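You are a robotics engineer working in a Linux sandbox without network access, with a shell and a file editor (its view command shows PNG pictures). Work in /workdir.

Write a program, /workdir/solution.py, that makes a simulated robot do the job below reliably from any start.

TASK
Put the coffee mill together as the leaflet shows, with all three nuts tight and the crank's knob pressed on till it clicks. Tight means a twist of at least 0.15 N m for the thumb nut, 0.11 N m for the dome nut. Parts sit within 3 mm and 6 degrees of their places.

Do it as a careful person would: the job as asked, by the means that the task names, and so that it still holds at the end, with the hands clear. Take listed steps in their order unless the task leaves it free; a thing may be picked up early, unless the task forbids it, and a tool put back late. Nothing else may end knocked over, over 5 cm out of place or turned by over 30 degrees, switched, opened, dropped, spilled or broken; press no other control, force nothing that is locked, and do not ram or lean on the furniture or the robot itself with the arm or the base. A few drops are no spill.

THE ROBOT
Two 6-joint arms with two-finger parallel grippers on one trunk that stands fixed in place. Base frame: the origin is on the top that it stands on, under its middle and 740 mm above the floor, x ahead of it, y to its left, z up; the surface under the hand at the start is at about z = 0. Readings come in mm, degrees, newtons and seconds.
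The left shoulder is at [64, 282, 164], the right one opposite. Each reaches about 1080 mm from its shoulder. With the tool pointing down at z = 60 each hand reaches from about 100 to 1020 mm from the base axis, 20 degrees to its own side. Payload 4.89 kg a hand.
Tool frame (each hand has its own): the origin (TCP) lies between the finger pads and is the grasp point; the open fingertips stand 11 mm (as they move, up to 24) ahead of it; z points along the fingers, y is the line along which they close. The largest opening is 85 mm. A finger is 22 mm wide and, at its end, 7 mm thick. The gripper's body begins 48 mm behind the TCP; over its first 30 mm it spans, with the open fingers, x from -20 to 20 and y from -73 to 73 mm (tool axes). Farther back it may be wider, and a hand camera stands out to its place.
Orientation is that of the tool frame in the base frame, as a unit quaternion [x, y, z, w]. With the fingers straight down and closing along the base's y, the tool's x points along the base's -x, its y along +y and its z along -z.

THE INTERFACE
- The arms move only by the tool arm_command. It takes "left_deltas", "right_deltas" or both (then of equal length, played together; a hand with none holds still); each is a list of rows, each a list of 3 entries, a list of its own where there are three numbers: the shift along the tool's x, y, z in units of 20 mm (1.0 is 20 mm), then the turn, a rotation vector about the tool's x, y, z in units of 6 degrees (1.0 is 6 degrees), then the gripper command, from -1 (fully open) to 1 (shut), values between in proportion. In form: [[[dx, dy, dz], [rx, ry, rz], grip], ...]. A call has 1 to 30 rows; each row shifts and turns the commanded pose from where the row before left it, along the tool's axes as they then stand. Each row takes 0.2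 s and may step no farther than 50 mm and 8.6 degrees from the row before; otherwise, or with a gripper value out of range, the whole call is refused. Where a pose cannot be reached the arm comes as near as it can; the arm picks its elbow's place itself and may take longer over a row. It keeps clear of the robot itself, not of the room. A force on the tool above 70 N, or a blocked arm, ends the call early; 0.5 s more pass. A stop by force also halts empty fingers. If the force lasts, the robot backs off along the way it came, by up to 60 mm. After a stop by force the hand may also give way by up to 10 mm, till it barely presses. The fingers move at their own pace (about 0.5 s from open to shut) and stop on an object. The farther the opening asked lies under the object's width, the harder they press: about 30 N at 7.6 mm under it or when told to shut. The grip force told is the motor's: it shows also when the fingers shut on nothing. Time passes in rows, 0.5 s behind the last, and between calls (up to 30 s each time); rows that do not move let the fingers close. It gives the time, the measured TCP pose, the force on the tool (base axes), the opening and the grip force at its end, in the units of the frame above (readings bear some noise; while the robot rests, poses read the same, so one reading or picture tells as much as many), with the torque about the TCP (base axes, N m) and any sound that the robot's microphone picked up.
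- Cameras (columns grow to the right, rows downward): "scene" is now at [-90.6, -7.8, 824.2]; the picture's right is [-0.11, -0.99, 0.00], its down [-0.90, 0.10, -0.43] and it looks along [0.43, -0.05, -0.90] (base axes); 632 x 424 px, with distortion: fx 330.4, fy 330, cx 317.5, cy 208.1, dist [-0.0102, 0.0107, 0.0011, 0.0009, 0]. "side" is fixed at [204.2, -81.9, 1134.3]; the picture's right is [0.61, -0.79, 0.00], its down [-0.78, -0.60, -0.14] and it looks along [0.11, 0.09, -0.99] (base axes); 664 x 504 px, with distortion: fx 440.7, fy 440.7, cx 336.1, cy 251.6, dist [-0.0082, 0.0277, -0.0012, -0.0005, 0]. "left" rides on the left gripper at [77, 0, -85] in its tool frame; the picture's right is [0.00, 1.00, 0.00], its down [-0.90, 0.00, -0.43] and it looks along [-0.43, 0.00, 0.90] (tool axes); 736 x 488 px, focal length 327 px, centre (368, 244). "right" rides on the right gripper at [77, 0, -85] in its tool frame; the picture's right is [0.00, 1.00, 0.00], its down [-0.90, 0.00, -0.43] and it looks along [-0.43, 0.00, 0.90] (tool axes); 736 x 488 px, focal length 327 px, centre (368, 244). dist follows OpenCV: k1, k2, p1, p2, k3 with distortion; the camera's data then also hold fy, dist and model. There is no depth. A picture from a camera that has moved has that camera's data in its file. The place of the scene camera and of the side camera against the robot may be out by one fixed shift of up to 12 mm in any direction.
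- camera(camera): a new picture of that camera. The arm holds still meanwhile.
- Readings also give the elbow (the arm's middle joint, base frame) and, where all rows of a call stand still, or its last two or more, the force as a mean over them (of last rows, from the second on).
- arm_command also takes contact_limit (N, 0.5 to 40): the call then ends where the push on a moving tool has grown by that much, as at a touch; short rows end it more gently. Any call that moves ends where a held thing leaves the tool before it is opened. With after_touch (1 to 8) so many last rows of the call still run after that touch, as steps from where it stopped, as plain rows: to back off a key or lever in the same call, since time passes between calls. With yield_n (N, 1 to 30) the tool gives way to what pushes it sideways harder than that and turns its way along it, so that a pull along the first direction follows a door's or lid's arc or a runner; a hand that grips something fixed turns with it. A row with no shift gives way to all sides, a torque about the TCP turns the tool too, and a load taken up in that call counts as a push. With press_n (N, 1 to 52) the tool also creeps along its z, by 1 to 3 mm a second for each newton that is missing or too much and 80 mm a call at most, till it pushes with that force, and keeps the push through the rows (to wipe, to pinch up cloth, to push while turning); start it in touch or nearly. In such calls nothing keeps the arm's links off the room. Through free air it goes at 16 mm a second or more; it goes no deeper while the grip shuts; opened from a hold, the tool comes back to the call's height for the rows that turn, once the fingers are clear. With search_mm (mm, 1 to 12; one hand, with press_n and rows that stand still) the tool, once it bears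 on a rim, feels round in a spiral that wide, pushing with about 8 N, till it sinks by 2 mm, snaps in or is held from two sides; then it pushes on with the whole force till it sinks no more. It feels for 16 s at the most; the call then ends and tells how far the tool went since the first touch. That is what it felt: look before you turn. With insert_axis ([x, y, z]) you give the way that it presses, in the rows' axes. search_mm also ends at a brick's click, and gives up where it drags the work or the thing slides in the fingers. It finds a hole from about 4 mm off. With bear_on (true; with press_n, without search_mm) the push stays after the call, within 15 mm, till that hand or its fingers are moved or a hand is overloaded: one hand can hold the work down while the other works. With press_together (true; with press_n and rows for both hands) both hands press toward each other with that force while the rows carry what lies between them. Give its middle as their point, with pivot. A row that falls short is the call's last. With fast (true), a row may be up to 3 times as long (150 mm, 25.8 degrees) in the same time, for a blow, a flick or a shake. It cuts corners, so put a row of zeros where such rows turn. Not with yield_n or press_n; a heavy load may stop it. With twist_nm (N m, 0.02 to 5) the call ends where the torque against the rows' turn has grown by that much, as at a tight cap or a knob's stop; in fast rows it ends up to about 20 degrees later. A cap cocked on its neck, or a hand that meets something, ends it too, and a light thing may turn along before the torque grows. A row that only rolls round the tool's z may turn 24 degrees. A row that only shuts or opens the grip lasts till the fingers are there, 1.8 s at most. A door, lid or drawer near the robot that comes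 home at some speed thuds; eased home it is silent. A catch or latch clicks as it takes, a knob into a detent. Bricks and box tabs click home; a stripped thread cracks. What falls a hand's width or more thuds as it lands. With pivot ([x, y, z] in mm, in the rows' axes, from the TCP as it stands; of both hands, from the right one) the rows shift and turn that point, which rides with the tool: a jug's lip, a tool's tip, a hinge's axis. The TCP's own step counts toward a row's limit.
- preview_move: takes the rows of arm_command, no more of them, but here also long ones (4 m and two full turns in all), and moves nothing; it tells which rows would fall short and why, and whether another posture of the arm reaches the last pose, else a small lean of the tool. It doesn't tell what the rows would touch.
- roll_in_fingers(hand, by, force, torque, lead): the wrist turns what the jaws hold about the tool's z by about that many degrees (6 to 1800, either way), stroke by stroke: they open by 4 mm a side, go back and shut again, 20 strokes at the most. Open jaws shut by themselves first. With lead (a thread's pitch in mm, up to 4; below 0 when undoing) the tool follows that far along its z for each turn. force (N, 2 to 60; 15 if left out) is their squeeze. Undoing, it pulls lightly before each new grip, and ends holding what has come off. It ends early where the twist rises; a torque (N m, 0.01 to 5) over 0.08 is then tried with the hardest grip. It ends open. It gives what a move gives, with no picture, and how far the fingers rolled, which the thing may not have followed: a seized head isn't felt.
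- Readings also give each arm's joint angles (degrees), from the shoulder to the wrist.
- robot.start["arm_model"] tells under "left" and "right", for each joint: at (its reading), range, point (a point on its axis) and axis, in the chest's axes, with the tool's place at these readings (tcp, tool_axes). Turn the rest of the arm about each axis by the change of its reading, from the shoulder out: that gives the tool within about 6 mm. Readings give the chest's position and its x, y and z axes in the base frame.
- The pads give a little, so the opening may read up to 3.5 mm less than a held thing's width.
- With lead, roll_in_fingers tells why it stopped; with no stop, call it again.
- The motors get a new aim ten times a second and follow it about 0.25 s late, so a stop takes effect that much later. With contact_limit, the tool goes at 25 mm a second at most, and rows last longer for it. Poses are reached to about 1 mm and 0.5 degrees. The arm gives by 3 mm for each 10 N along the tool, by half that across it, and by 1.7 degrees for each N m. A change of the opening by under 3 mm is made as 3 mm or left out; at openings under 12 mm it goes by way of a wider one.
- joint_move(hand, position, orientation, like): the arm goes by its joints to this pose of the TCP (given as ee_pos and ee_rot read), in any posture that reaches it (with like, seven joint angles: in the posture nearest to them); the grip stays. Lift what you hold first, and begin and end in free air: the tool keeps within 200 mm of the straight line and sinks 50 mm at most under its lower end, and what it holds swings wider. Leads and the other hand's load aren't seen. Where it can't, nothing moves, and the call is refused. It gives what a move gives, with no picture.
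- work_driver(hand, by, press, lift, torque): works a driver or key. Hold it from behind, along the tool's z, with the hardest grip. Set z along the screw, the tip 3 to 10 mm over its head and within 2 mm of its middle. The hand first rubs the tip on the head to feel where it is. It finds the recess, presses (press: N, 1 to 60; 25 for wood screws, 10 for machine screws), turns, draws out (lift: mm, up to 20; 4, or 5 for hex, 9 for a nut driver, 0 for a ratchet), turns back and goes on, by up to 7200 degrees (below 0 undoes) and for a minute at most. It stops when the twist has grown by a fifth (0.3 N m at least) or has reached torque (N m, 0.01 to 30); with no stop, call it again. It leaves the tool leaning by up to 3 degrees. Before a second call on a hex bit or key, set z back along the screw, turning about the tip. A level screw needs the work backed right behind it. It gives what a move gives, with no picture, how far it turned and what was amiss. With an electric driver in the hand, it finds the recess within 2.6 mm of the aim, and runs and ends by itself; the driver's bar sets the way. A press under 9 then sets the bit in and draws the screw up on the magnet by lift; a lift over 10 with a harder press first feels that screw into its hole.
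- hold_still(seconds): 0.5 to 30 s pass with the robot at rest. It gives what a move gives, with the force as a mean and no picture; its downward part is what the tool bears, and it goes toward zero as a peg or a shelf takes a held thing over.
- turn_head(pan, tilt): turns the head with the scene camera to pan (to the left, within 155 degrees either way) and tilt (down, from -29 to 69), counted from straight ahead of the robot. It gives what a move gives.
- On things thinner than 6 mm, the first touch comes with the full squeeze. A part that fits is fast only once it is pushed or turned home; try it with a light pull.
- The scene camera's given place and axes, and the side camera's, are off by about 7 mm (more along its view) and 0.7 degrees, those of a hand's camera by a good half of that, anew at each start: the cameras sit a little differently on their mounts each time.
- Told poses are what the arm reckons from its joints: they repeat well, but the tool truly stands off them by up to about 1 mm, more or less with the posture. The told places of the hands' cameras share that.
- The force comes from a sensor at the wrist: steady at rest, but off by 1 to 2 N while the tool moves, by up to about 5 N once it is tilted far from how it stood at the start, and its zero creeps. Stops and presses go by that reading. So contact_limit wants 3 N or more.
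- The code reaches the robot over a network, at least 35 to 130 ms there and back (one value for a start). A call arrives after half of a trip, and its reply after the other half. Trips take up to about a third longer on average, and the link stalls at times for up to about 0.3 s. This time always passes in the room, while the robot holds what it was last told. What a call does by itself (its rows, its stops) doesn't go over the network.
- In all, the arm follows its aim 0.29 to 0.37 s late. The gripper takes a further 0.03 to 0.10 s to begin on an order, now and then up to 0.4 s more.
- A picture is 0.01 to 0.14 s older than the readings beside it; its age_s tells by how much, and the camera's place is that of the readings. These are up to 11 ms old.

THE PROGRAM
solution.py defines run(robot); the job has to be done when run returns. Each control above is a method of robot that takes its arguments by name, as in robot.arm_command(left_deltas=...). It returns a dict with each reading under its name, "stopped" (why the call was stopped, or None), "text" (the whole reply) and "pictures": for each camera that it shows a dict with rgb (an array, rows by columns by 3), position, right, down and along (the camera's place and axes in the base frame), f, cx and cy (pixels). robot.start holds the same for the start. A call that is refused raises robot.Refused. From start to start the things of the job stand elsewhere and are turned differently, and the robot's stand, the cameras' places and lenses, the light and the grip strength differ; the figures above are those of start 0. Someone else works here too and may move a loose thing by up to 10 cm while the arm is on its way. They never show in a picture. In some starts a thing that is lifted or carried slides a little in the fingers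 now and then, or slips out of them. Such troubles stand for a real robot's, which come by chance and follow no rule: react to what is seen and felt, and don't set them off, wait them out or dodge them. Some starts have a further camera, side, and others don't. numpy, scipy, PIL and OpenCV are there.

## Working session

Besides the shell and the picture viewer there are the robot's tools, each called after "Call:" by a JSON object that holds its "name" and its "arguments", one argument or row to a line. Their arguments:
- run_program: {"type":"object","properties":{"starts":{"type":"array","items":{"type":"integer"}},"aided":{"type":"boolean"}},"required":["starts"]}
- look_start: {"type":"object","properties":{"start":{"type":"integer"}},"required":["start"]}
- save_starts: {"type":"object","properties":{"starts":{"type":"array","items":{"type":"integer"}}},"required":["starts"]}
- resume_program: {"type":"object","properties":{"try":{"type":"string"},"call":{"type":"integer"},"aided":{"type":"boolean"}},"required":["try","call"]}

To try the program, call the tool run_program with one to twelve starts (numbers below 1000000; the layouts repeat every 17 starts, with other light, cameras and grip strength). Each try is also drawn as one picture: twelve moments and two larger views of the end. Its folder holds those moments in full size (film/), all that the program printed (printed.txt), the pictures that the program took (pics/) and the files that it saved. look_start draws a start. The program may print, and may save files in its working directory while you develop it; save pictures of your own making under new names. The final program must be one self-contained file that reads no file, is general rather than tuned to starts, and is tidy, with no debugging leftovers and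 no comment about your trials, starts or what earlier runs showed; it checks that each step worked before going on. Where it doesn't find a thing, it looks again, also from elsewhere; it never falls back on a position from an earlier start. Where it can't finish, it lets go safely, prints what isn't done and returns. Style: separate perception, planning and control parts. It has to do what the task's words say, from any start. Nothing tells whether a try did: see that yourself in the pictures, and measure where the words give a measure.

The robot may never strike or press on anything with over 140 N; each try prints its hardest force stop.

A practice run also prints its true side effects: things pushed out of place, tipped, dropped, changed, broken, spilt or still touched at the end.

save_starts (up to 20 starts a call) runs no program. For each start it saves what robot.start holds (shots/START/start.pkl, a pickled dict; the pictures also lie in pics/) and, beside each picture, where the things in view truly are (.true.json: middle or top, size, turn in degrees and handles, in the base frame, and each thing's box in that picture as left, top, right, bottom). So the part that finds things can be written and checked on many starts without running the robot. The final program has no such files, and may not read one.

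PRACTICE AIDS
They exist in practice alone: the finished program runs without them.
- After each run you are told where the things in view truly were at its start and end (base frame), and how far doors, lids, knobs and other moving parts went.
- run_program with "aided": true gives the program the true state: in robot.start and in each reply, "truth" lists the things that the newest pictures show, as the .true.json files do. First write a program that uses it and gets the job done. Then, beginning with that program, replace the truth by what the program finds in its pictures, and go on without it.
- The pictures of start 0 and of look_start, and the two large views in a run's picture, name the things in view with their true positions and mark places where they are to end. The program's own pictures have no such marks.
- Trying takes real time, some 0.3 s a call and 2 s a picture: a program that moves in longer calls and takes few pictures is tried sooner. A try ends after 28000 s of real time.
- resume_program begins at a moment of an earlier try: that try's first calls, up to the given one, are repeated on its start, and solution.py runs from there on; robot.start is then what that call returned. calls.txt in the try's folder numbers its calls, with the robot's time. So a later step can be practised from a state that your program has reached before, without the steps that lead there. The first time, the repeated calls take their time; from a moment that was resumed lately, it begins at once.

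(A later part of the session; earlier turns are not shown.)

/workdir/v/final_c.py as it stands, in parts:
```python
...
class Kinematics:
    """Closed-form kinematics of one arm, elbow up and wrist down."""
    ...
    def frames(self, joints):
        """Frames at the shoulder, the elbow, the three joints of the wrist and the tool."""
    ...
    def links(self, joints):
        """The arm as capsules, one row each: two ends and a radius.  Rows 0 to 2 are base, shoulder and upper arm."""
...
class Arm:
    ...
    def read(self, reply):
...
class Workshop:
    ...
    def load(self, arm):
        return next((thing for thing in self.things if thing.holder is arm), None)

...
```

View /workdir/v/e.png

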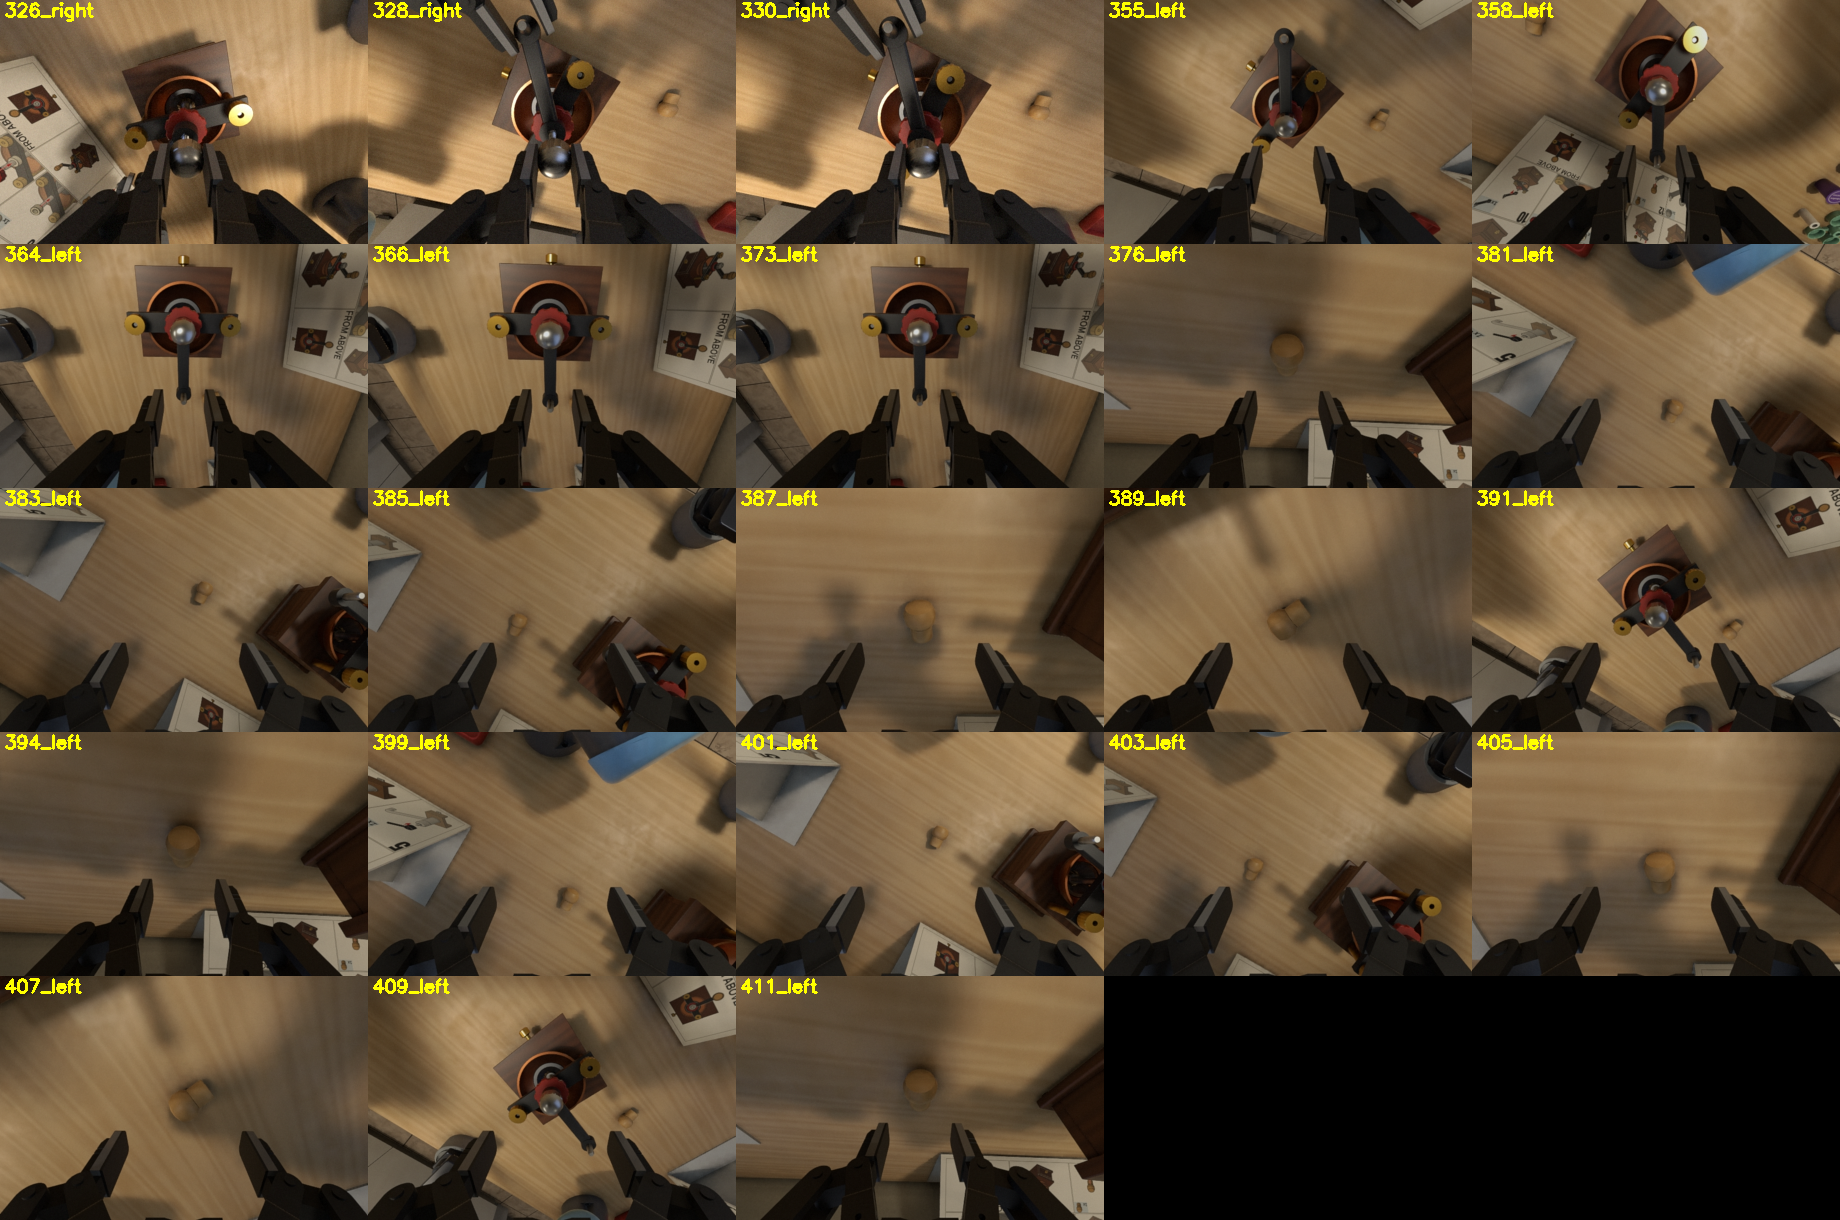

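```bash
cd /workdir; sed -n 322,345p runs/028_start97/calls.txt; cat runs/028_start97/pics/376_left.json; cat src/40_planning.py
```

```text
322 859.8 s camera
323 862.5 s arm_command
324 862.6 s camera
325 866.0 s arm_command
326 867.1 s arm_command
327 868.2 s arm_command
328 869.2 s arm_command
329 870.5 s arm_command
330 870.5 s camera
331 877.8 s arm_command
332 879.0 s hold_still
333 879.1 s camera
334 881.8 s arm_command
335 882.9 s arm_command
336 884.2 s hold_still
337 888.2 s arm_command
338 888.2 s camera
339 891.0 s arm_command
340 891.1 s camera
341 893.9 s arm_command
342 894.0 s camera
343 900.7 s arm_command
344 900.8 s camera
345 906.3 s arm_command
{"position": [256.0, -221.5, 126.3], "right": [-0.0943, 0.9956, -0.0007], "down": [0.6505, 0.0621, 0.757], "along": [0.7536, 0.071, -0.6534], "f": 327.2, "cx": 368.0, "cy": 244.0, "age_s": 0.046}

# =============================================================================
# Planning
# =============================================================================


class Kinematics:
    """Closed-form kinematics of one arm, elbow up and wrist down."""
    UPPER, FORE, OFFSET, WRIST, TOOL = 425.0, 392.0, 134.0, 100.0, 242.0
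    LIMITS = np.array([[-165, 165], [-90, 107], [10, 156], [-60, 265], [22, 158], [-170, 170]], float)

    def __init__(self, start, hand):
        self.side = -1.0 if hand == "left" else 1.0
        self.shoulder = np.add(start["arm_model"][hand]["point"][0], start["chest position"])

    def solve(self, pose):
        """Joint angles for a tool pose, or None where it is out of reach or well beyond the limits."""
        x_axis, z_axis = pose[:3, 0], pose[:3, 2]
        wrist = pose[:3, 3] - self.TOOL * z_axis - self.shoulder
        radius = np.hypot(wrist[0], wrist[1])
        if radius < self.OFFSET + 40:
            return None
        heading = np.arctan2(wrist[1], wrist[0]) - np.arcsin(self.side * self.OFFSET / radius)
        ahead = np.array([np.cos(heading), np.sin(heading), 0.0])
        across = np.array([-ahead[1], ahead[0], 0.0])
        roll = np.arcsin(np.clip(-self.side * z_axis @ across, -1, 1))
        pitch = np.arctan2(-z_axis @ ahead, -z_axis[2])
        link = np.cos(pitch) * ahead - [0, 0, np.sin(pitch)]
        out, up = (wrist - self.WRIST * link) @ ahead, (wrist - self.WRIST * link)[2]
        bend = (out ** 2 + up ** 2 - self.UPPER ** 2 - self.FORE ** 2) / (2 * self.UPPER * self.FORE)
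        if abs(bend) > 1:
            return None
        elbow = np.arccos(bend)
        lift = np.arctan2(out, up) - np.arctan2(self.FORE * np.sin(elbow), self.UPPER + self.FORE * bend)
        spin = np.arctan2(link @ pose[:3, 1], -link @ x_axis)
        nod = lift + elbow - pitch
        joints = np.degrees([self.side * heading, lift, elbow, nod, np.pi / 2 + roll, self.side * spin])
        return joints if self.play(joints) > -8 else None

    def play(self, joints):
        """How far the joint that is nearest to its limit stays inside it."""
        return min((joints - self.LIMITS[:, 0]).min(), (self.LIMITS[:, 1] - joints).min())

    def frames(self, joints):
        """Frames at the shoulder, the elbow, the three joints of the wrist and the tool."""
        base, lift, elbow, nod, roll, spin = joints
        shoulder = shift(*self.shoulder) @ turn("z", self.side * base)
        fore = shoulder @ turn("y", lift) @ shift(z=self.UPPER) @ turn("y", elbow)
        first = fore @ shift(z=self.FORE) @ turn("y", -nod)
        second = first @ shift(y=self.side * self.OFFSET)
        third = second @ shift(x=self.WRIST) @ turn("x", self.side * (90 - roll)) @ turn("y", 180)
        return shoulder, fore, first, second, third, third @ turn("z", self.side * spin) @ shift(z=self.TOOL)

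    def links(self, joints):
        """The arm as capsules, one row each: two ends and a radius.  Rows 0 to 2 are base, shoulder and upper arm."""
        frames = self.frames(joints)
        shoulder, elbow, first, second, third = (frame[:3, 3] for frame in frames[:5])
        out = self.side * frames[0][:3, 1]
        hand = apply(frames[5], [(0, 0, -262), (0, 0, -170), (0, 0, -170), (0, 0, -100), (0, -50, -65), (0, 50, -65),
                                 (0, -47, -40), (0, -47, 3), (0, 47, -40), (0, 47, 3), (-44, 0, -105), (80, 0, -98)])
        ends = np.vstack([shoulder * [1, 1, 0], shoulder, shoulder, shoulder + 150 * out,
                          shoulder + 138 * out, elbow + 138 * out, elbow + 150 * out, elbow,
                          elbow, first, first, second, second, third, hand])
        return np.c_[ends.reshape(-1, 6), [65, 62, 48, 62, 40, 42, 42, 40, 40, 24, 12, 12, 22]]


def capsule_gap(these, those):
    """The narrowest gap between two sets of capsules."""
    points, radii = beads(these)
    offsets, runs = points[:, None] - those[:, :3], those[:, 3:6] - those[:, :3]
    along = np.clip((offsets * runs).sum(-1) / (runs * runs).sum(-1), 0, 1)
    return (np.linalg.norm(offsets - along[..., None] * runs, axis=-1) - radii[:, None] - those[:, 6]).min()


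class Room:
    """How high whatever stands on the table reaches, cell by cell; a hand is clear where it stays above that.

    `shunned` are tool poses at which a grasp has failed before.
    """
    CHART = Chart(1.5, (-150, -720), (780, 720))
    BOOM = np.array([[-5.0, 0, 108, -100, 0, 825, 0]])
    MAST = np.array([[0, 0, 0, 0, 0, 20, 48], [-45, 0, 80, 45, 0, 80, 36], [*BOOM[0, :6], 30]])

    def __init__(self, fixed, things, depth, shunned=()):
        self.heights, self.depth, self.shunned, self.grown = fixed.copy(), depth, shunned, {}
        for thing in things:
            points = apply(thing.pose, thing.kind.solid.skin)
            np.maximum.at(self.heights, self.CHART.cells(points), points[:, 2].astype(np.float32))

    @classmethod
    def round_robot(cls, heights):
        """Guessed heights of what stands about, with the robot's mast put in and room left under its shoulders."""
        x, y = np.moveaxis(cls.CHART.places, -1, 0)
        mast = np.maximum(48 * (np.hypot(x, y) < 52), 108 * ((np.abs(x) < 74) & (np.abs(y) < 29)))
        ceiling = np.where(np.hypot(x - 60, np.abs(y) - 420) < 222, 90, TALL)
        return np.maximum(np.minimum(heights, ceiling), mast).astype(np.float32)

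    def sinks(self, points, margin):
        """How deep each point lies in things that are grown sideways by `margin`."""
        if margin not in self.grown:
            size = 2 * int(round(margin / self.CHART.cell)) + 1
            self.grown[margin] = cv2.dilate(self.heights, cv2.getStructuringElement(cv2.MORPH_ELLIPSE, (size, size)))
        return self.grown[margin][self.CHART.cells(points)] - points[..., 2]

    def crowding(self, tools, gap):
        """For each tool pose a cost that grows as the hand nears something; infinite where it would touch."""
        tools = np.asarray(tools, np.float32)
        points = Gripper.skin(round(gap)) @ tools[:, :3, :3].transpose(0, 2, 1) + tools[:, None, :3, 3]
        cost = sum(np.minimum((self.sinks(points - [0, 0, drop], wide) > 0).sum(axis=1) ** 0.5 / 12, 1.5) * weight
                   for wide, drop, weight in ((8, 0, 1.0), (20, 0, 0.5)))
        misses = np.linalg.norm(tools[:, None] - np.reshape(self.shunned, (-1, 4, 4)), axis=2)
        failures = ((misses[..., 3] < 14) & (misses[..., :3].max(axis=2) < 0.6)).sum(axis=1)
        touches = (self.sinks(points, 3).max(axis=1) > -0.6) | (points[..., 0].max(axis=1) > self.depth)
        return np.where(touches | (failures > 2), np.inf, cost + 4.0 * failures)


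class Reach:
    """Judges the poses of one arm while the other, given by its links, stands still."""

    def __init__(self, kinematics, other, room):
        self.kinematics, self.other, self.room = kinematics, other, room

    def strain(self, joints):
        """A cost that grows as the arm nears the robot, the room or its limits; infinite where it cannot go."""
        if joints is None or self.kinematics.play(joints) < 0:
            return np.inf
        links = self.kinematics.links(joints)
        wrist, radii = beads(links[4:8])
        if (wrist[:, 0] + radii).max() > self.room.depth or self.room.sinks(wrist - [0, 0, 55], 45).max() > 0:
            return np.inf
        shoulder = np.linspace(links[1, :3], links[1, :3] + 1.13 * (links[1, 3:6] - links[1, :3]), 6)
        if self.room.sinks(shoulder - [0, 0, 66], 45).max() > 0:
            return np.inf
        gap = min(capsule_gap(links[2:], self.other) - 8, capsule_gap(links[5:], links[:3]),
                  capsule_gap(links[3:], Room.BOOM) - 5)
        if gap < 24:
            return np.inf
        return 3 * max(0.0, 1 - (gap - 24) / 30) + max(0.0, 1 - self.kinematics.play(joints) / 12)

    def effort(self, tools):
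        """The greatest strain over poses that lie near one another, and the joints at the first."""
        first, worst = self.kinematics.solve(tools[0]), 0.0
        for tool in tools:
            joints = self.kinematics.solve(tool)
            worst = max(worst, self.strain(joints))
            if worst == np.inf or np.abs(joints - first).max() > 90:
                return np.inf, None
        return worst, first

    def stretch(self, tools):
        """How many of these poses the arm can run through from the first on, and the greatest strain on the way."""
        worst, last = 0.0, self.kinematics.solve(tools[0])
        for count, tool in enumerate(tools):
            joints = self.kinematics.solve(tool)
            if self.strain(joints) == np.inf or np.abs(joints - last).max() > 30:
                return count, worst
            worst, last = max(worst, self.strain(joints)), joints
        return len(tools), worst

    def passable(self, joints, skin, leeway=0.0):
        """Whether the arm, with the points `skin` riding on its tool, has a wide berth in each of these postures.

        Within `leeway` degrees of the first of them it may be cramped.
        """
        for posture in joints:
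            points = apply(self.kinematics.frames(posture)[5], skin)
            if self.room.sinks(points, 20).max() > -14 or points[:, 0].max() > self.room.depth:
                return False
            if np.abs(posture - joints[0]).max() >= leeway and self.strain(posture) == np.inf:
                return False
        return True

    def route(self, start, end, skin):
        """Legs from `start` to `end`: straight up, across by the joints, straight down."""
        side, leeway = -self.kinematics.side, 15.0 * (self.strain(self.kinematics.solve(start)) == np.inf)
        places = [(x, side * y, 300) for x, y in ((400, 150), (380, 300), (300, 60), (340, 420))]
        inward = [[shift(*(place - pose[:3, 3])) @ pose for pose in (start, end)] for place in places]
        detours = ([[]] + [[pose] for pair in inward for pose in pair] + inward
                   + [[tool_pose(place, yaw)] for place in places for yaw in (0, 90, -90)])
        for detour, lift in itertools.product(detours, (0, 40)):
            for height in np.arange(min(start[2, 3], end[2, 3]) + lift, 441, 20):
                stops = [raised(pose, max(lift, height - pose[2, 3])) for pose in [start] + detour + [end]]
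                corners = [self.kinematics.solve(pose) for pose in stops]
                if any(corner is None for corner in corners):
                    continue
                joints = np.vstack([np.linspace(a, b, 2 + int(np.abs(b - a).max() / 3))
                                    for a, b in zip(corners, corners[1:])])
                if all(self.passable(some, skin, leeway) for some in (joints[[0, -1, len(joints) // 2]], joints)):
                    return [between(start, stops[0], 48), self.sweep(corners), between(stops[-1], end, 48)]
        return None

    def sweep(self, corners):
        """Tool poses, one row apart, on the way through these postures."""
        fine = [self.kinematics.frames(joints)[5] for a, b in zip(corners, corners[1:])
                for joints in np.linspace(a, b, 2 + int(np.abs(b - a).max() * 1.5))]
        poses = [fine[0]]
        for pose, following in zip(fine[1:], fine[2:]):
            step = inverse(poses[-1]) @ following
            if np.linalg.norm(step[:3, 3]) > 47 or np.trace(step) - 2 < 2 * np.cos(np.radians(8.2)):
                poses.append(pose)
        return poses[1:] + [fine[-1]]


class Stop:
    """Places to take a part from or to put it, as (pose, cost) pairs, and how the arms can hold it there.

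    `way` are shifts in the base frame that the hand has to be able to make from there.
    """

    def __init__(self, places, room, reaches, way=((0, 0, 70),)):
        self.places, self.room, self.reaches = sorted(places, key=lambda place: place[1]), room, reaches
        self.way, self.known = [shift(*step) for step in ((0, 0, 0),) + tuple(way)], {}

    def holds(self, grasp):
        """For each arm that can, the ways to use this grasp here, as (cost, joints, pose of the part)."""
        if grasp not in self.known:
            found = self.known[grasp] = {}
            places = [(pose, cost) for pose, cost in self.places if grasp.suits(pose)][:120]
            costs = self.room.crowding([pose @ grasp.tool for pose, _ in places], grasp.opening) if places else []
            for cost, k in sorted((a + places[k][1], k) for k, a in enumerate(costs) if a < np.inf):
                for arm, reach in self.reaches.items():
                    if len(found.get(arm, ())) < 24:
                        strain, joints = reach.effort([step @ places[k][0] @ grasp.tool for step in self.way])
                        if strain < np.inf:
                            found.setdefault(arm, []).append((cost + strain, joints, places[k][0]))
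        return self.known[grasp]


class Transfer(typing.NamedTuple):
    """A planned pick and place: the arm, its grasp, the part's pose when taken and when set down."""
    cost: float
    arm: object
    grasp: Grasp
    source: np.ndarray
    goal: np.ndarray


def cheapest_transfer(source, target, grasps):
    """The best way from one Stop to another with one of the grasps; None if there is none."""
    best = None
    for grasp in grasps:
        if best is not None and grasp.cost > best.cost - 1.0:
            break
        for arm, picks in source.holds(grasp).items():
            places = target.holds(grasp).get(arm, ())
            for (first, taking, start), (second, setting, goal) in itertools.product(picks, places):
                travel = np.abs(taking - arm.joints).max() + np.abs(setting - taking).max()
                cost = grasp.cost + first + second + travel / 200 + 0.3 * arm.parked
                if best is None or cost < best.cost:
                    best = Transfer(cost, arm, grasp, start, goal)
    return best


class Errand:
    """Plans the moves of one part while all else stands still.

    `room` holds all else; `spare` also holds the places that are kept free; `near` is where it is wanted.
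    """

    def __init__(self, thing, room, spare, reaches, near):
        self.thing, self.kind, self.room, self.spare, self.reaches, self.near = (
            thing, thing.kind, room, spare, reaches, near)
        self.here = self.stop([(thing.pose, 0.0)])

    def stop(self, places, reaches=None):
        return Stop([(pose @ spin, cost) for pose, cost in places for spin in self.kind.spins_in(pose)],
                    self.room, reaches or self.reaches)

    def onward(self, pose, target, grasps):
        """The best transfer to `target` with the part lying in this pose."""
        return cheapest_transfer(self.stop([(pose, 0.0)], target.reaches), target, grasps)

    def within_reach(self):
        return any(self.here.holds(grasp) for grasp in self.kind.grasps)

    def free_spots(self, rest):
        """Places, best first, where the part can lie in pose `rest` with room all round and in easy reach."""
        solid, spots = self.kind.solid, []
        outline = apply(rest, solid.skin[::len(solid.skin) // 150]) * [1, 1, 0]
        yaws = np.arange(0, self.kind.period or 360, 30) if self.kind.shows_turn(rest) else [0]
        for x, y, yaw in itertools.product(np.arange(230, self.room.depth - 110, 25), np.arange(-450, 451, 25), yaws):
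            pose = flat_pose(x, y, yaw) @ shift(*-outline.mean(axis=0))
            points, place = apply(pose, outline), pose[:2, 3]
            if np.hypot(x - 60, abs(y) - 420) > 285 and self.spare.sinks(points, 20).max() <= 0:
                crowded = sum((self.spare.sinks(points, margin) > 0).mean() ** 0.3 for margin in (32, 45))
                travel = np.linalg.norm(place - self.thing.pose[:2, 3]) + np.linalg.norm(place - self.near)
                spots.append((pose @ rest, crowded + travel / 500 + abs(x - 340) / 300, (x, y, yaw)))
        chosen = []
        for pose, cost, (x, y, yaw) in sorted(spots, key=lambda spot: spot[1]):
            if all(yaw != other[2] or np.hypot(x - other[0], y - other[1]) > 55 for other in chosen):
                chosen.append((x, y, yaw))
                yield pose, cost

    def aside(self):
        """A transfer to any free spot."""
        for rest in self.kind.rests_toward(self.thing.pose):
            spots = self.stop(itertools.islice(self.free_spots(rest), 60))
            plan = cheapest_transfer(self.here, spots, self.kind.grasps)
            if plan is not None:
                return plan
        return None

    def relay(self, target, grasps):
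        """A transfer to a spot from which the part can go on to `target`, at once or by further spots."""
        for rest in self.kind.rests_toward(self.thing.pose):
            onward = ((pose, cost, self.onward(pose, target, grasps))
                      for pose, cost in itertools.islice(self.free_spots(rest), 150))
            spots = ((pose, cost + 0.7 * plan.cost) for pose, cost, plan in onward if plan is not None)
            count = 4 + 60 // len(self.kind.spins_in(rest))
            target, grasps = self.stop(itertools.islice(spots, count)), self.kind.grasps
            plan = cheapest_transfer(self.here, target, grasps)
            if plan is not None:
                return plan
        return None

    def free_lanes(self, outline):
        """Bearings and lengths, best first, of pushes along the table that leave more room round this outline."""
        lanes = []
        for bearing, length in itertools.product(range(0, 360, 15), (60, 90, 120)):
            swept = outline + np.linspace(0.1, 1, 10)[:, None, None] * turn("z", bearing)[:3, 0] * length
            x, y, _ = swept[-1].mean(axis=0)
            if self.room.sinks(swept, 3).max() <= 0 and 150 < x < self.room.depth - 80 and abs(y) < 450:
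                crowded = sum((self.room.sinks(swept[-1], margin) > 0).mean() ** 0.3 for margin in (20, 32, 45, 60))
                lanes.append((crowded + length / 200, bearing, length))
        return [lane[1:] for lane in sorted(lanes)]

    def shove(self):
        """A push with the back of a shut finger, as the arm and the tool's first and last pose; None if none fits."""
        outline = apply(self.thing.pose, self.kind.solid.skin[::7]) * [1, 1, 0]
        whole = Room(self.room.heights, [self.thing], self.room.depth)
        nearer_first = sorted(self.reaches.items(), key=lambda pair: pair[1].kinematics.side * self.thing.pose[1, 3])
        for bearing, length in self.free_lanes(outline):
            lane = flat_pose(*outline.mean(axis=0)[:2], bearing)
            rear = apply(inverse(lane), outline)[:, 0].min()
            for lean, back, yaw in itertools.product((0, 15, -15, 30, -30, 45, -45), (18, 26, 40, 60), (90, -90)):
                tools = [lane @ tool_pose((x, 0, 3 + abs(lean) / 5), yaw, lean) @ shift(z=-Gripper.tip(0))
                         for x in np.linspace(rear - back, rear + length - 10, 6)]
                if whole.crowding(tools[:1], 0)[0] < np.inf and self.room.crowding(tools, 0).max() < np.inf:
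                    for arm, reach in nearer_first:
                        if reach.effort(tools + [raised(tools[0], 70), raised(tools[-1], 70)])[0] < 3:
                            return arm, tools[0], tools[-1]
        return None


def footprint(low, high, step=10.0):
    """Points all over a rectangle on the table."""
    axes = [np.linspace(a, b, 2 + int((b - a) / step)) for a, b in zip(low[:2], high[:2])]
    return np.stack(np.meshgrid(*axes, [0.0]), -1).reshape(-1, 3)


def stands(case, loose, room):
    """Poses for the case with a lane for the drawer before it, best first, each with the parts that are in the way."""
    under = footprint((-66, -66), (66, 66))
    lane = footprint((-56, -205), (56, -66))
    rooms = [Room(np.zeros_like(room.heights), [thing], room.depth) for thing in loose]
    grid = itertools.product(np.arange(260, room.depth - 200, 20), np.arange(-100, 101, 20), np.arange(0, 360, 15))
    poses = np.array([case.footing] + [flat_pose(*place) for place in grid])
    under, lane = (points @ poses[:, :3, :3].transpose(0, 2, 1) + poses[:, None, :3, 3] for points in (under, lane))
    costs = np.hypot(poses[:, 0, 3] - 330, poses[:, 1, 3]) / 200
    costs[1:] += 1.2 + np.abs([wrap(yaw_of(pose) - yaw_of(poses[0])) for pose in poses[1:]]) / 500
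    costs[(room.sinks(under, 20).max(axis=1) > 0) | (room.sinks(lane, 20).max(axis=1) > 0)] = np.inf
    blocked = []
    for thing, alone in zip(loose, rooms):
        covered = alone.sinks(under, 20).max(axis=1) > 0
        covered[0] = False
        in_lane = alone.sinks(lane, 45 if alone.heights.max() > 60 else 14).max(axis=1) > 0
        blocked.append(covered | (in_lane & (thing.kind is not DRAWER)))
    costs += np.sum(blocked, axis=0)
    for k in np.argsort(costs)[:np.isfinite(costs).sum()]:
        yield poses[k], [thing for thing, flags in zip(loose, blocked) if flags[k]]
```

```bash
cd /workdir; cat > solution.py <<'E'
def run(robot):
    print(robot.start["text"])
E
```

```text
(no output)
```

Call:
{"name": "resume_program", "arguments": {
  "try": "028_start97",
  "call": 334
}}

```text
start 97: the program ran to its end; ended at 882 s after 0 calls; force stops 0; side effects: mill crank is still touched; picture: runs/029_start97/film.png
truly, at the start (base frame, mm): coffee mill case middle [418.0, -52.0, 74.0], turned 101.0 degrees; grounds drawer middle [328.0, 241.0, 23.0], turned 176.0 degrees; burr shaft middle [201.0, -10.0, 58.0], turned 26.0 degrees; ring burr middle [165.0, -122.0, 10.0], turned -107.0 degrees; copper hopper middle [559.0, -248.0, 20.0], turned -6.0 degrees; mill bridge middle [394.0, 86.0, 5.0], turned 15.0 degrees; nylon bush middle [436.0, 190.0, 5.0], turned 75.0 degrees; setting wheel middle [263.0, -181.0, 4.0], turned -99.0 degrees; mill crank middle [273.0, 430.0, 13.0], turned 64.0 degrees; thumb nut middle [542.0, 338.0, 7.0], turned -26.0 degrees; thumb nut middle [197.0, 170.0, 7.0], turned -170.0 degrees; dome nut middle [305.0, -101.0, 10.0], turned 87.0 degrees; crank knob middle [363.0, -209.0, 15.0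], turned 4.0 degrees; mill leaflet middle [630.0, 56.0, 133.0], turned -90.0 degrees; spacer sleeve middle [445.0, 585.0, 22.0], turned 90.0 degrees; espresso coffee pod middle [345.0, 533.0, 22.0], turned -64.0 degrees
truly, at the end (base frame, mm): coffee mill case middle [325.0, 0.0, 74.0], turned 171.0 degrees; grounds drawer middle [328.0, 19.0, 37.0], turned 171.0 degrees; burr shaft middle [325.0, -1.0, 121.0], turned -105.0 degrees; ring burr middle [324.0, 0.0, 90.0], turned -131.0 degrees; copper hopper middle [325.0, -1.0, 107.0], turned -41.0 degrees; mill bridge middle [324.0, 0.0, 134.0], turned -9.0 degrees; nylon bush middle [325.0, -1.0, 143.0], turned 38.0 degrees; setting wheel middle [325.0, -1.0, 152.0], turned -108.0 degrees; mill crank middle [319.0, -42.0, 170.0], turned -98.0 degrees; thumb nut middle [271.0, 8.0, 146.0], turned 118.0 degrees; thumb nut middle [379.0, -9.0, 146.0], turned -72.0 degrees; dome nut middle [325.0, -2.0, 180.0], turned 53.0 degrees; crank knob middle [364.0, -212.0, 15.0], turned -38.0 degrees; tap leaflet middle [434.0, -670.0, 133.0], turned -90.0 degrees; mill leaflet middle [630.0, 56.0, 133.0], turned -90.0 degrees; scrap tray middle [145.0, -580.0, 13.0], turned -90.0 degrees
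time_s: 881.8
left_ee_pos: [360.0, -215.2, 42.7]
left_ee_rot: [-0.052, 0.977, 0.006, 0.207]
left_contact_force: [0.2, -2.1, 1.0]
left_moment: [0.33, 0.08, 0.13]
left_finger_gap: 50.0
left_grasp_force: 0.1
left_joint angles: [61.1, 38.1, 0.0, 91.9, 140.3, 111.7, 65.2]
left_elbow: [181.1, 187.0, 498.1]
right_ee_pos: [421.3, -459.5, 380.1]
right_ee_rot: [-0.002, 1.0, -0.001, 0.0]
right_contact_force: [0.0, 0.9, -1.2]
right_moment: [-0.13, 0.01, 0.01]
right_finger_gap: 43.7
right_grasp_force: 0.0
right_joint angles: [-27.8, -20.5, 0.0, 101.7, 81.2, 90.1, -28.0]
right_elbow: [-69.2, -344.0, 562.2]
left joints allow a turn about the tool's z of: [240.0, -110.0]
the left forearm leant on something, up to 34 N
chest position: [0.0, 0.0, 164.0]
chest axes: [[1.0, 0.0, 0.0004], [0.0, 1.0, -0.0001], [-0.0004, 0.0001, 1.0]]
head pan, tilt: [26.1, 58.4]
hardest press of base, trunk or arm so far: 34 N
```

```bash
cd /workdir; cp v/final_c.py solution.py; md5sum solution.py
```

```text
b0e7dceae5dda49bae905d38f09160fa  solution.py
```

```bash
cd /workdir; grep -l -i "leant\|hardest press" runs/*/log.txt runs/*/printed.txt 2>/dev/null; grep -h -i "leant\|hardest press" runs/02*/log.txt | cut -c1-260 | head -20; cat dev/hooks.py; cat dev/exp7.py
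```

```text
runs/012_start1/log.txt
runs/018_start112/log.txt
runs/020_start39/log.txt
runs/026_start67/log.txt
runs/029_start97/printed.txt
[82 261s] arm_ r 30  pos (362.2 27.5 216.0) F (0.4 -0.9 -0.2) M (0.14 0.03 0.00) gap 4.7 | the left upper arm leant on something, up to 18 N
[91 257s] arm_ l 19  pos (423.5 -0.0 57.9) F (0.9 -0.3 -1.5) M (0.12 0.19 0.00) gap 4.9 | the left upper arm leant on something, up to 12 N


# ---------------------------------------------------------------- DEV ONLY
import pickle, time, base64, re, traceback
NAMES={'coffee mill case':CASE,'grounds drawer':DRAWER,'burr shaft':SHAFT,'ring burr':RING,'copper hopper':HOPPER,'mill bridge':BRIDGE,'nylon bush':BUSH,'setting wheel':WHEEL,'mill crank':CRANK,'thumb nut':THUMB_NUT,'dome nut':DOME_NUT,'crank knob':KNOB}
class Dev:
    calls=0; sup=[]; pics=0; events=[]; shop=None; t=0.0; lines=[]; last=None; truth=None; cpu=time.process_time()
def log(*a):
    s=' '.join(str(x) for x in a); open('log.txt','a').write(f'[{Dev.calls} {Dev.t:.0f}s] {s}\n')
def fmt(v,n=1): return '('+' '.join(f'{x:.{n}f}' for x in np.ravel(v))+')'
class Spy:
    def __init__(s,robot,start=None): s._r=robot; s.start=start or robot.start; s.Refused=robot.Refused
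    def __getattr__(s,k):
        f=getattr(s._r,k)
        def call(**kw):
            r=f(**kw); Dev.calls+=1; Dev.t=r.get('time_s',Dev.t)
            if 'truth' in r and k=='camera': Dev.truth=r['truth']
            if k=='camera': log('camera',kw['camera']); return r
            if k=='preview_move': log('preview',r['text'][:150]); return r
            h=kw.get('hand') or ('left' if 'left_deltas' in kw else 'right'); o={a:(fmt(b,2) if isinstance(b,list) else b) for a,b in kw.items() if 'deltas' not in a and a!='hand'}
            extra=[l for l in r['text'].split('\n') if l.strip() and not re.match(r'(time_s|left_|right_|chest|head pan|(left|right) joints allow|.*joints allow a turn)',l)]
            log(k[:4],h[0],len(kw.get(h+'_deltas',[])),o or '','pos',fmt(r[h+'_ee_pos']),'F',fmt(r[h+'_contact_force']),'M',fmt(r[h+'_moment'],2),'gap',r[h+'_finger_gap'],'|',' / '.join(extra)[:420])
            return r
        return call
def state(shop):
    hold=lambda t:None if t.holder is None else t.holder.hand if isinstance(t.holder,Arm) else t.holder.kind.name
    return [(t.kind.name,hold(t),t.local.copy()) for t in shop.things]
def restore_things(shop,st):
    K={k.name:k for k in KINDS}; shop.things=[Thing(K[n],l.copy()) for n,h,l in st]
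    for t,(n,h,l) in zip(shop.things,st): t.holder=None if h is None else shop.one(K[h]) if h in K else shop.arms[HANDS.index(h)]
def checkpoint(shop,tag):
    d=dict(call=Dev.calls,things=state(shop),arms=[(a.aim,a.opening,a.mount.error,a.parking) for a in shop.arms],model={k:shop.robot.start[k] for k in('arm_model','chest position')},depth=shop.depth,fixed=cv2.imencode('.png',shop.fixed.astype(np.uint16))[1],extra={k:v for k,v in vars(shop).items() if isinstance(v,(int,float,bool,str,np.ndarray)) and k not in('fixed',)})
    pickle.dump(d,open(f'ck_{tag}.pkl','wb')); log('CHECKPOINT',tag)
def resume(cls,robot,blob):
    d=pickle.loads(base64.b64decode(blob)); shop=cls(Spy(robot,{**robot.start,**d['model']})); restore_things(shop,d['things']); Dev.calls=d['call']
    for a,(aim,o,m,pk) in zip(shop.arms,d['arms']): a.aim,a.opening,a.mount.error,a.parking=aim,o,m,pk
    vars(shop).update(d['extra']); shop.fixed=cv2.imdecode(d['fixed'],-1).astype(np.float32); Dev.shop=shop; return shop
_look=Arm.look
def look(arm):
    flush(); p=_look(arm); Dev.last=(p,Dev.calls)
    Dev.events.append(dict(call=Dev.calls,hand=arm.hand,gap=p.gap,mount=arm.mount.error.copy(),before=state(Dev.shop),tools=[a.pose for a in Dev.shop.arms],middle=getattr(arm.grasp,'middle',None),truth=Dev.truth)); return p
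Arm.look=look
def flush():
    if Dev.last is not None:
        Dev.events[-1].update(after=state(Dev.shop),mount=Dev.last[0].mount.error.copy()); Dev.last=None; pickle.dump(Dev.events,open('events.pkl','wb'))
_play=Arm.play
def play(arm,poses,**o): flush(); return _play(arm,poses,**o)
Arm.play=play
def _wrap_measure(name):
    f=getattr(Workshop,name)
    def g(shop,first,*a,**k):
        t=first if isinstance(first,Thing) else shop.load(first); before=t.local.copy(); Dev.sup=[]; r=f(shop,first,*a,**k)
        d=untwist(t.local@inverse(before)); d[:3]=t.local[:3,3]-before[:3,3]
        log('   ',name,t.kind.name,round(r,1) if isinstance(r,float) else r,'change',fmt(d,2),'at',fmt(t.pose[:3,3]),'sup',*[f'{a:.2f}/{b:.2f}' for a,b in Dev.sup]); return r
    setattr(Workshop,name,g)
_rate=Match.rate
def rate(m): _rate(m); Dev.sup.append((m.support,m.share)); return m
Match.rate=rate
for _n in ('spot','gauge_gripped','gauge_carried'): _wrap_measure(_n)
def from_truth(truth):
    things=[]
    for t in truth:
        k=NAMES.get(t['name'])
        if k is None: continue
        x,y,_=t['centre']; P=flat_pose(x,y,t['yaw'])
        if k is CRANK: P=P@shift(-41.5)
        if k is KNOB: P=P@turn('z',180)
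        if t['tilt']>45: P=P@shift(-k.solid.middle[2])@k.rests[1]
        things.append(Thing(k,P))
    return things
def _wrap_plan():
    f=Workshop.take
    def g(s,thing,p,**o):
        log('TAKE',thing.kind.name,f'{p.arm.hand} cost {p.cost:.1f} lean {np.degrees(np.arccos(np.clip(-p.grasp.tool[2,2],-1,1))):.0f} touch {p.grasp.touch:.1f} yaw {tool_yaw(p.source@p.grasp.tool):.0f}>{tool_yaw(p.goal@p.grasp.tool):.0f} from {fmt(p.source[:3,3],0)} to {fmt(p.goal[:3,3],0)} cpu {time.process_time()-Dev.cpu:.0f}'); return f(s,thing,p,**o)
    Workshop.take=g
    h=Assembly.standoff
    def k(s,a,*p): r=h(s,a,*p); log('    STANDOFF',s.load(a).kind.name,round(r,1)); return r
    Assembly.standoff=k
_wrap_plan()
_sq=square_angle
def square_angle(*a):
    r=_sq(*a); log('    SQUARE',r); return r
_lv=Assembly.leave
def _leave(s,arm,t,*a):
    try: return _lv(s,arm,t,*a)
    finally: log('    LEAVE',t.kind.name,'sup',*[f'{a:.2f}/{b:.2f}' for a,b in Dev.sup[-3:]],)
Assembly.leave=_leave
_Assembly=Assembly
class Assembly(_Assembly):
    ONLY=None
    def __init__(s,robot): super().__init__(robot if isinstance(robot,Spy) else Spy(robot)); Dev.shop=s
    def steps(s):
        def wrapped(name,f):
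            def g():
                try: f()
                except StepFailed as e: log('TROUBLE',e); raise
                except Exception: log(traceback.format_exc()); raise
                flush(); checkpoint(s,name.split()[-1 if 'nut' not in name else 2]+('2' if 'check' in name or 'turn' in name else ''))
            return name,g
        return [wrapped(*p) for p in (s.ONLY(s) if s.ONLY else super().steps())]
    def recover(s):
        log('RECOVER')
        try: super().recover()
        except StepFailed as e: log('TROUBLE in recovery',e); raise
        except Exception: log(traceback.format_exc()); raise
    def let_go(s): super().let_go(); flush(); print('t',Dev.t,'calls',Dev.calls,'cpu',round(time.process_time()-Dev.cpu))
_find=Overview.find; _weigh=Overview.weigh
def find(o,kind,*a):
    Dev.w=[]; r=_find(o,kind,*a)
    mine=[w for w,p in Dev.w if p is r]; rest=[w for w,p in Dev.w if r is None or np.linalg.norm(apply(p,kind.solid.middle)-apply(r,kind.solid.middle))>25]
    log('    FIND',kind.name,None if r is None else fmt(r[:3,3],0)+f' yaw {tool_yaw(r):.0f} up {r[2,2]:.1f}',fmt(mine,2),'next %.2f'%max(rest+[0]),len(Dev.w)); return r
def weigh(o,*a): r=_weigh(o,*a); Dev.w.append(r); return r
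Overview.find=find; Overview.weigh=weigh
_lc=lintel_contrast
def lintel_contrast(p,pose): r=_lc(p,pose); log('    LINTEL yaw %.0f'%yaw_of(pose),'%.3f'%r); return r
```

```bash
cd /workdir; cat dev/common.py | head -40; cat > /tmp/g.py <<'E'
exec(open('dev/common.py').read())
st=pickle.load(open(sorted(glob.glob('shots/*/start.pkl'))[0],'rb'))
k=Kinematics(st,'left'); j=np.array([61.1,38.1,91.9,140.3,111.7,65.2])
np.set_printoptions(suppress=True,precision=1)
print(k.frames(j)[5][:3,3]); print(k.links(j))
for n,(a,b) in dict(pin=((307,-85,184),0),dome=((325,-2,190),0)).items(): print(n,a)
E
python3 /tmp/g.py; ls runs/029_start97 runs/029_start97/film
```

```text
import sys,pickle,json,glob,time,os
exec(open('dev/meas.py').read())
for f in sorted(glob.glob('src/[1-4]*.py')):
    if '10_' not in f: exec(compile(open(f).read(),f,'exec'))
from PIL import Image
def loadpic(png,mount,gap=85.2):
    d=json.load(open(png[:-4]+'.json')); d['rgb']=np.array(Image.open(png).convert('RGB')); return Picture(d,mount,gap)
def truth(st):
    T={}
    for f in glob.glob(f'shots/{st%17}/pics/*.true.json'):
        for t in json.load(open(f))['things']: T[(t['name'],tuple(t['centre']))]=t
    return list(T.values())
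[ 359.8 -215.4   43.2]
[[  59.9  419.9    0.    59.9  419.9  164.1   65. ]
 [  59.9  419.9  164.1  -71.4  347.4  164.1   62. ]
 [ -60.9  353.2  164.1   65.8  123.6  498.5   48. ]
 [  55.3  117.8  498.5  186.6  190.3  498.5   62. ]
 [ 186.6  190.3  498.5  331.8  -72.6  246.6   40. ]
 [ 331.8  -72.6  246.6  214.4 -137.3  246.6   42. ]
 [ 214.4 -137.3  246.6  262.  -223.5  264.5   42. ]
 [ 253.9 -224.1  282.7  291.1 -221.1  198.6   40. ]
 [ 291.1 -221.1  198.6  319.4 -218.7  134.6   40. ]
 [ 338.7 -267.3  103.1  328.3 -167.9  102.2   24. ]
 [ 348.5 -263.5   80.3  365.9 -262.1   40.9   12. ]
 [ 338.7 -170.    79.3  356.1 -168.6   40.    12. ]
 [ 357.3 -214.6  157.   247.5 -226.6  100.4   22. ]]
pin (307, -85, 184)
dome (325, -2, 190)
runs/029_start97:
calls.txt
film
film.png
printed.txt
solution.py

runs/029_start97/film:
00_0s.png
01_32s.png
02_80s.png
03_138s.png
04_178s.png
05_229s.png
06_288s.png
07_363s.png
08_478s.png
09_592s.png
10_732s.png
11_882s.png
```

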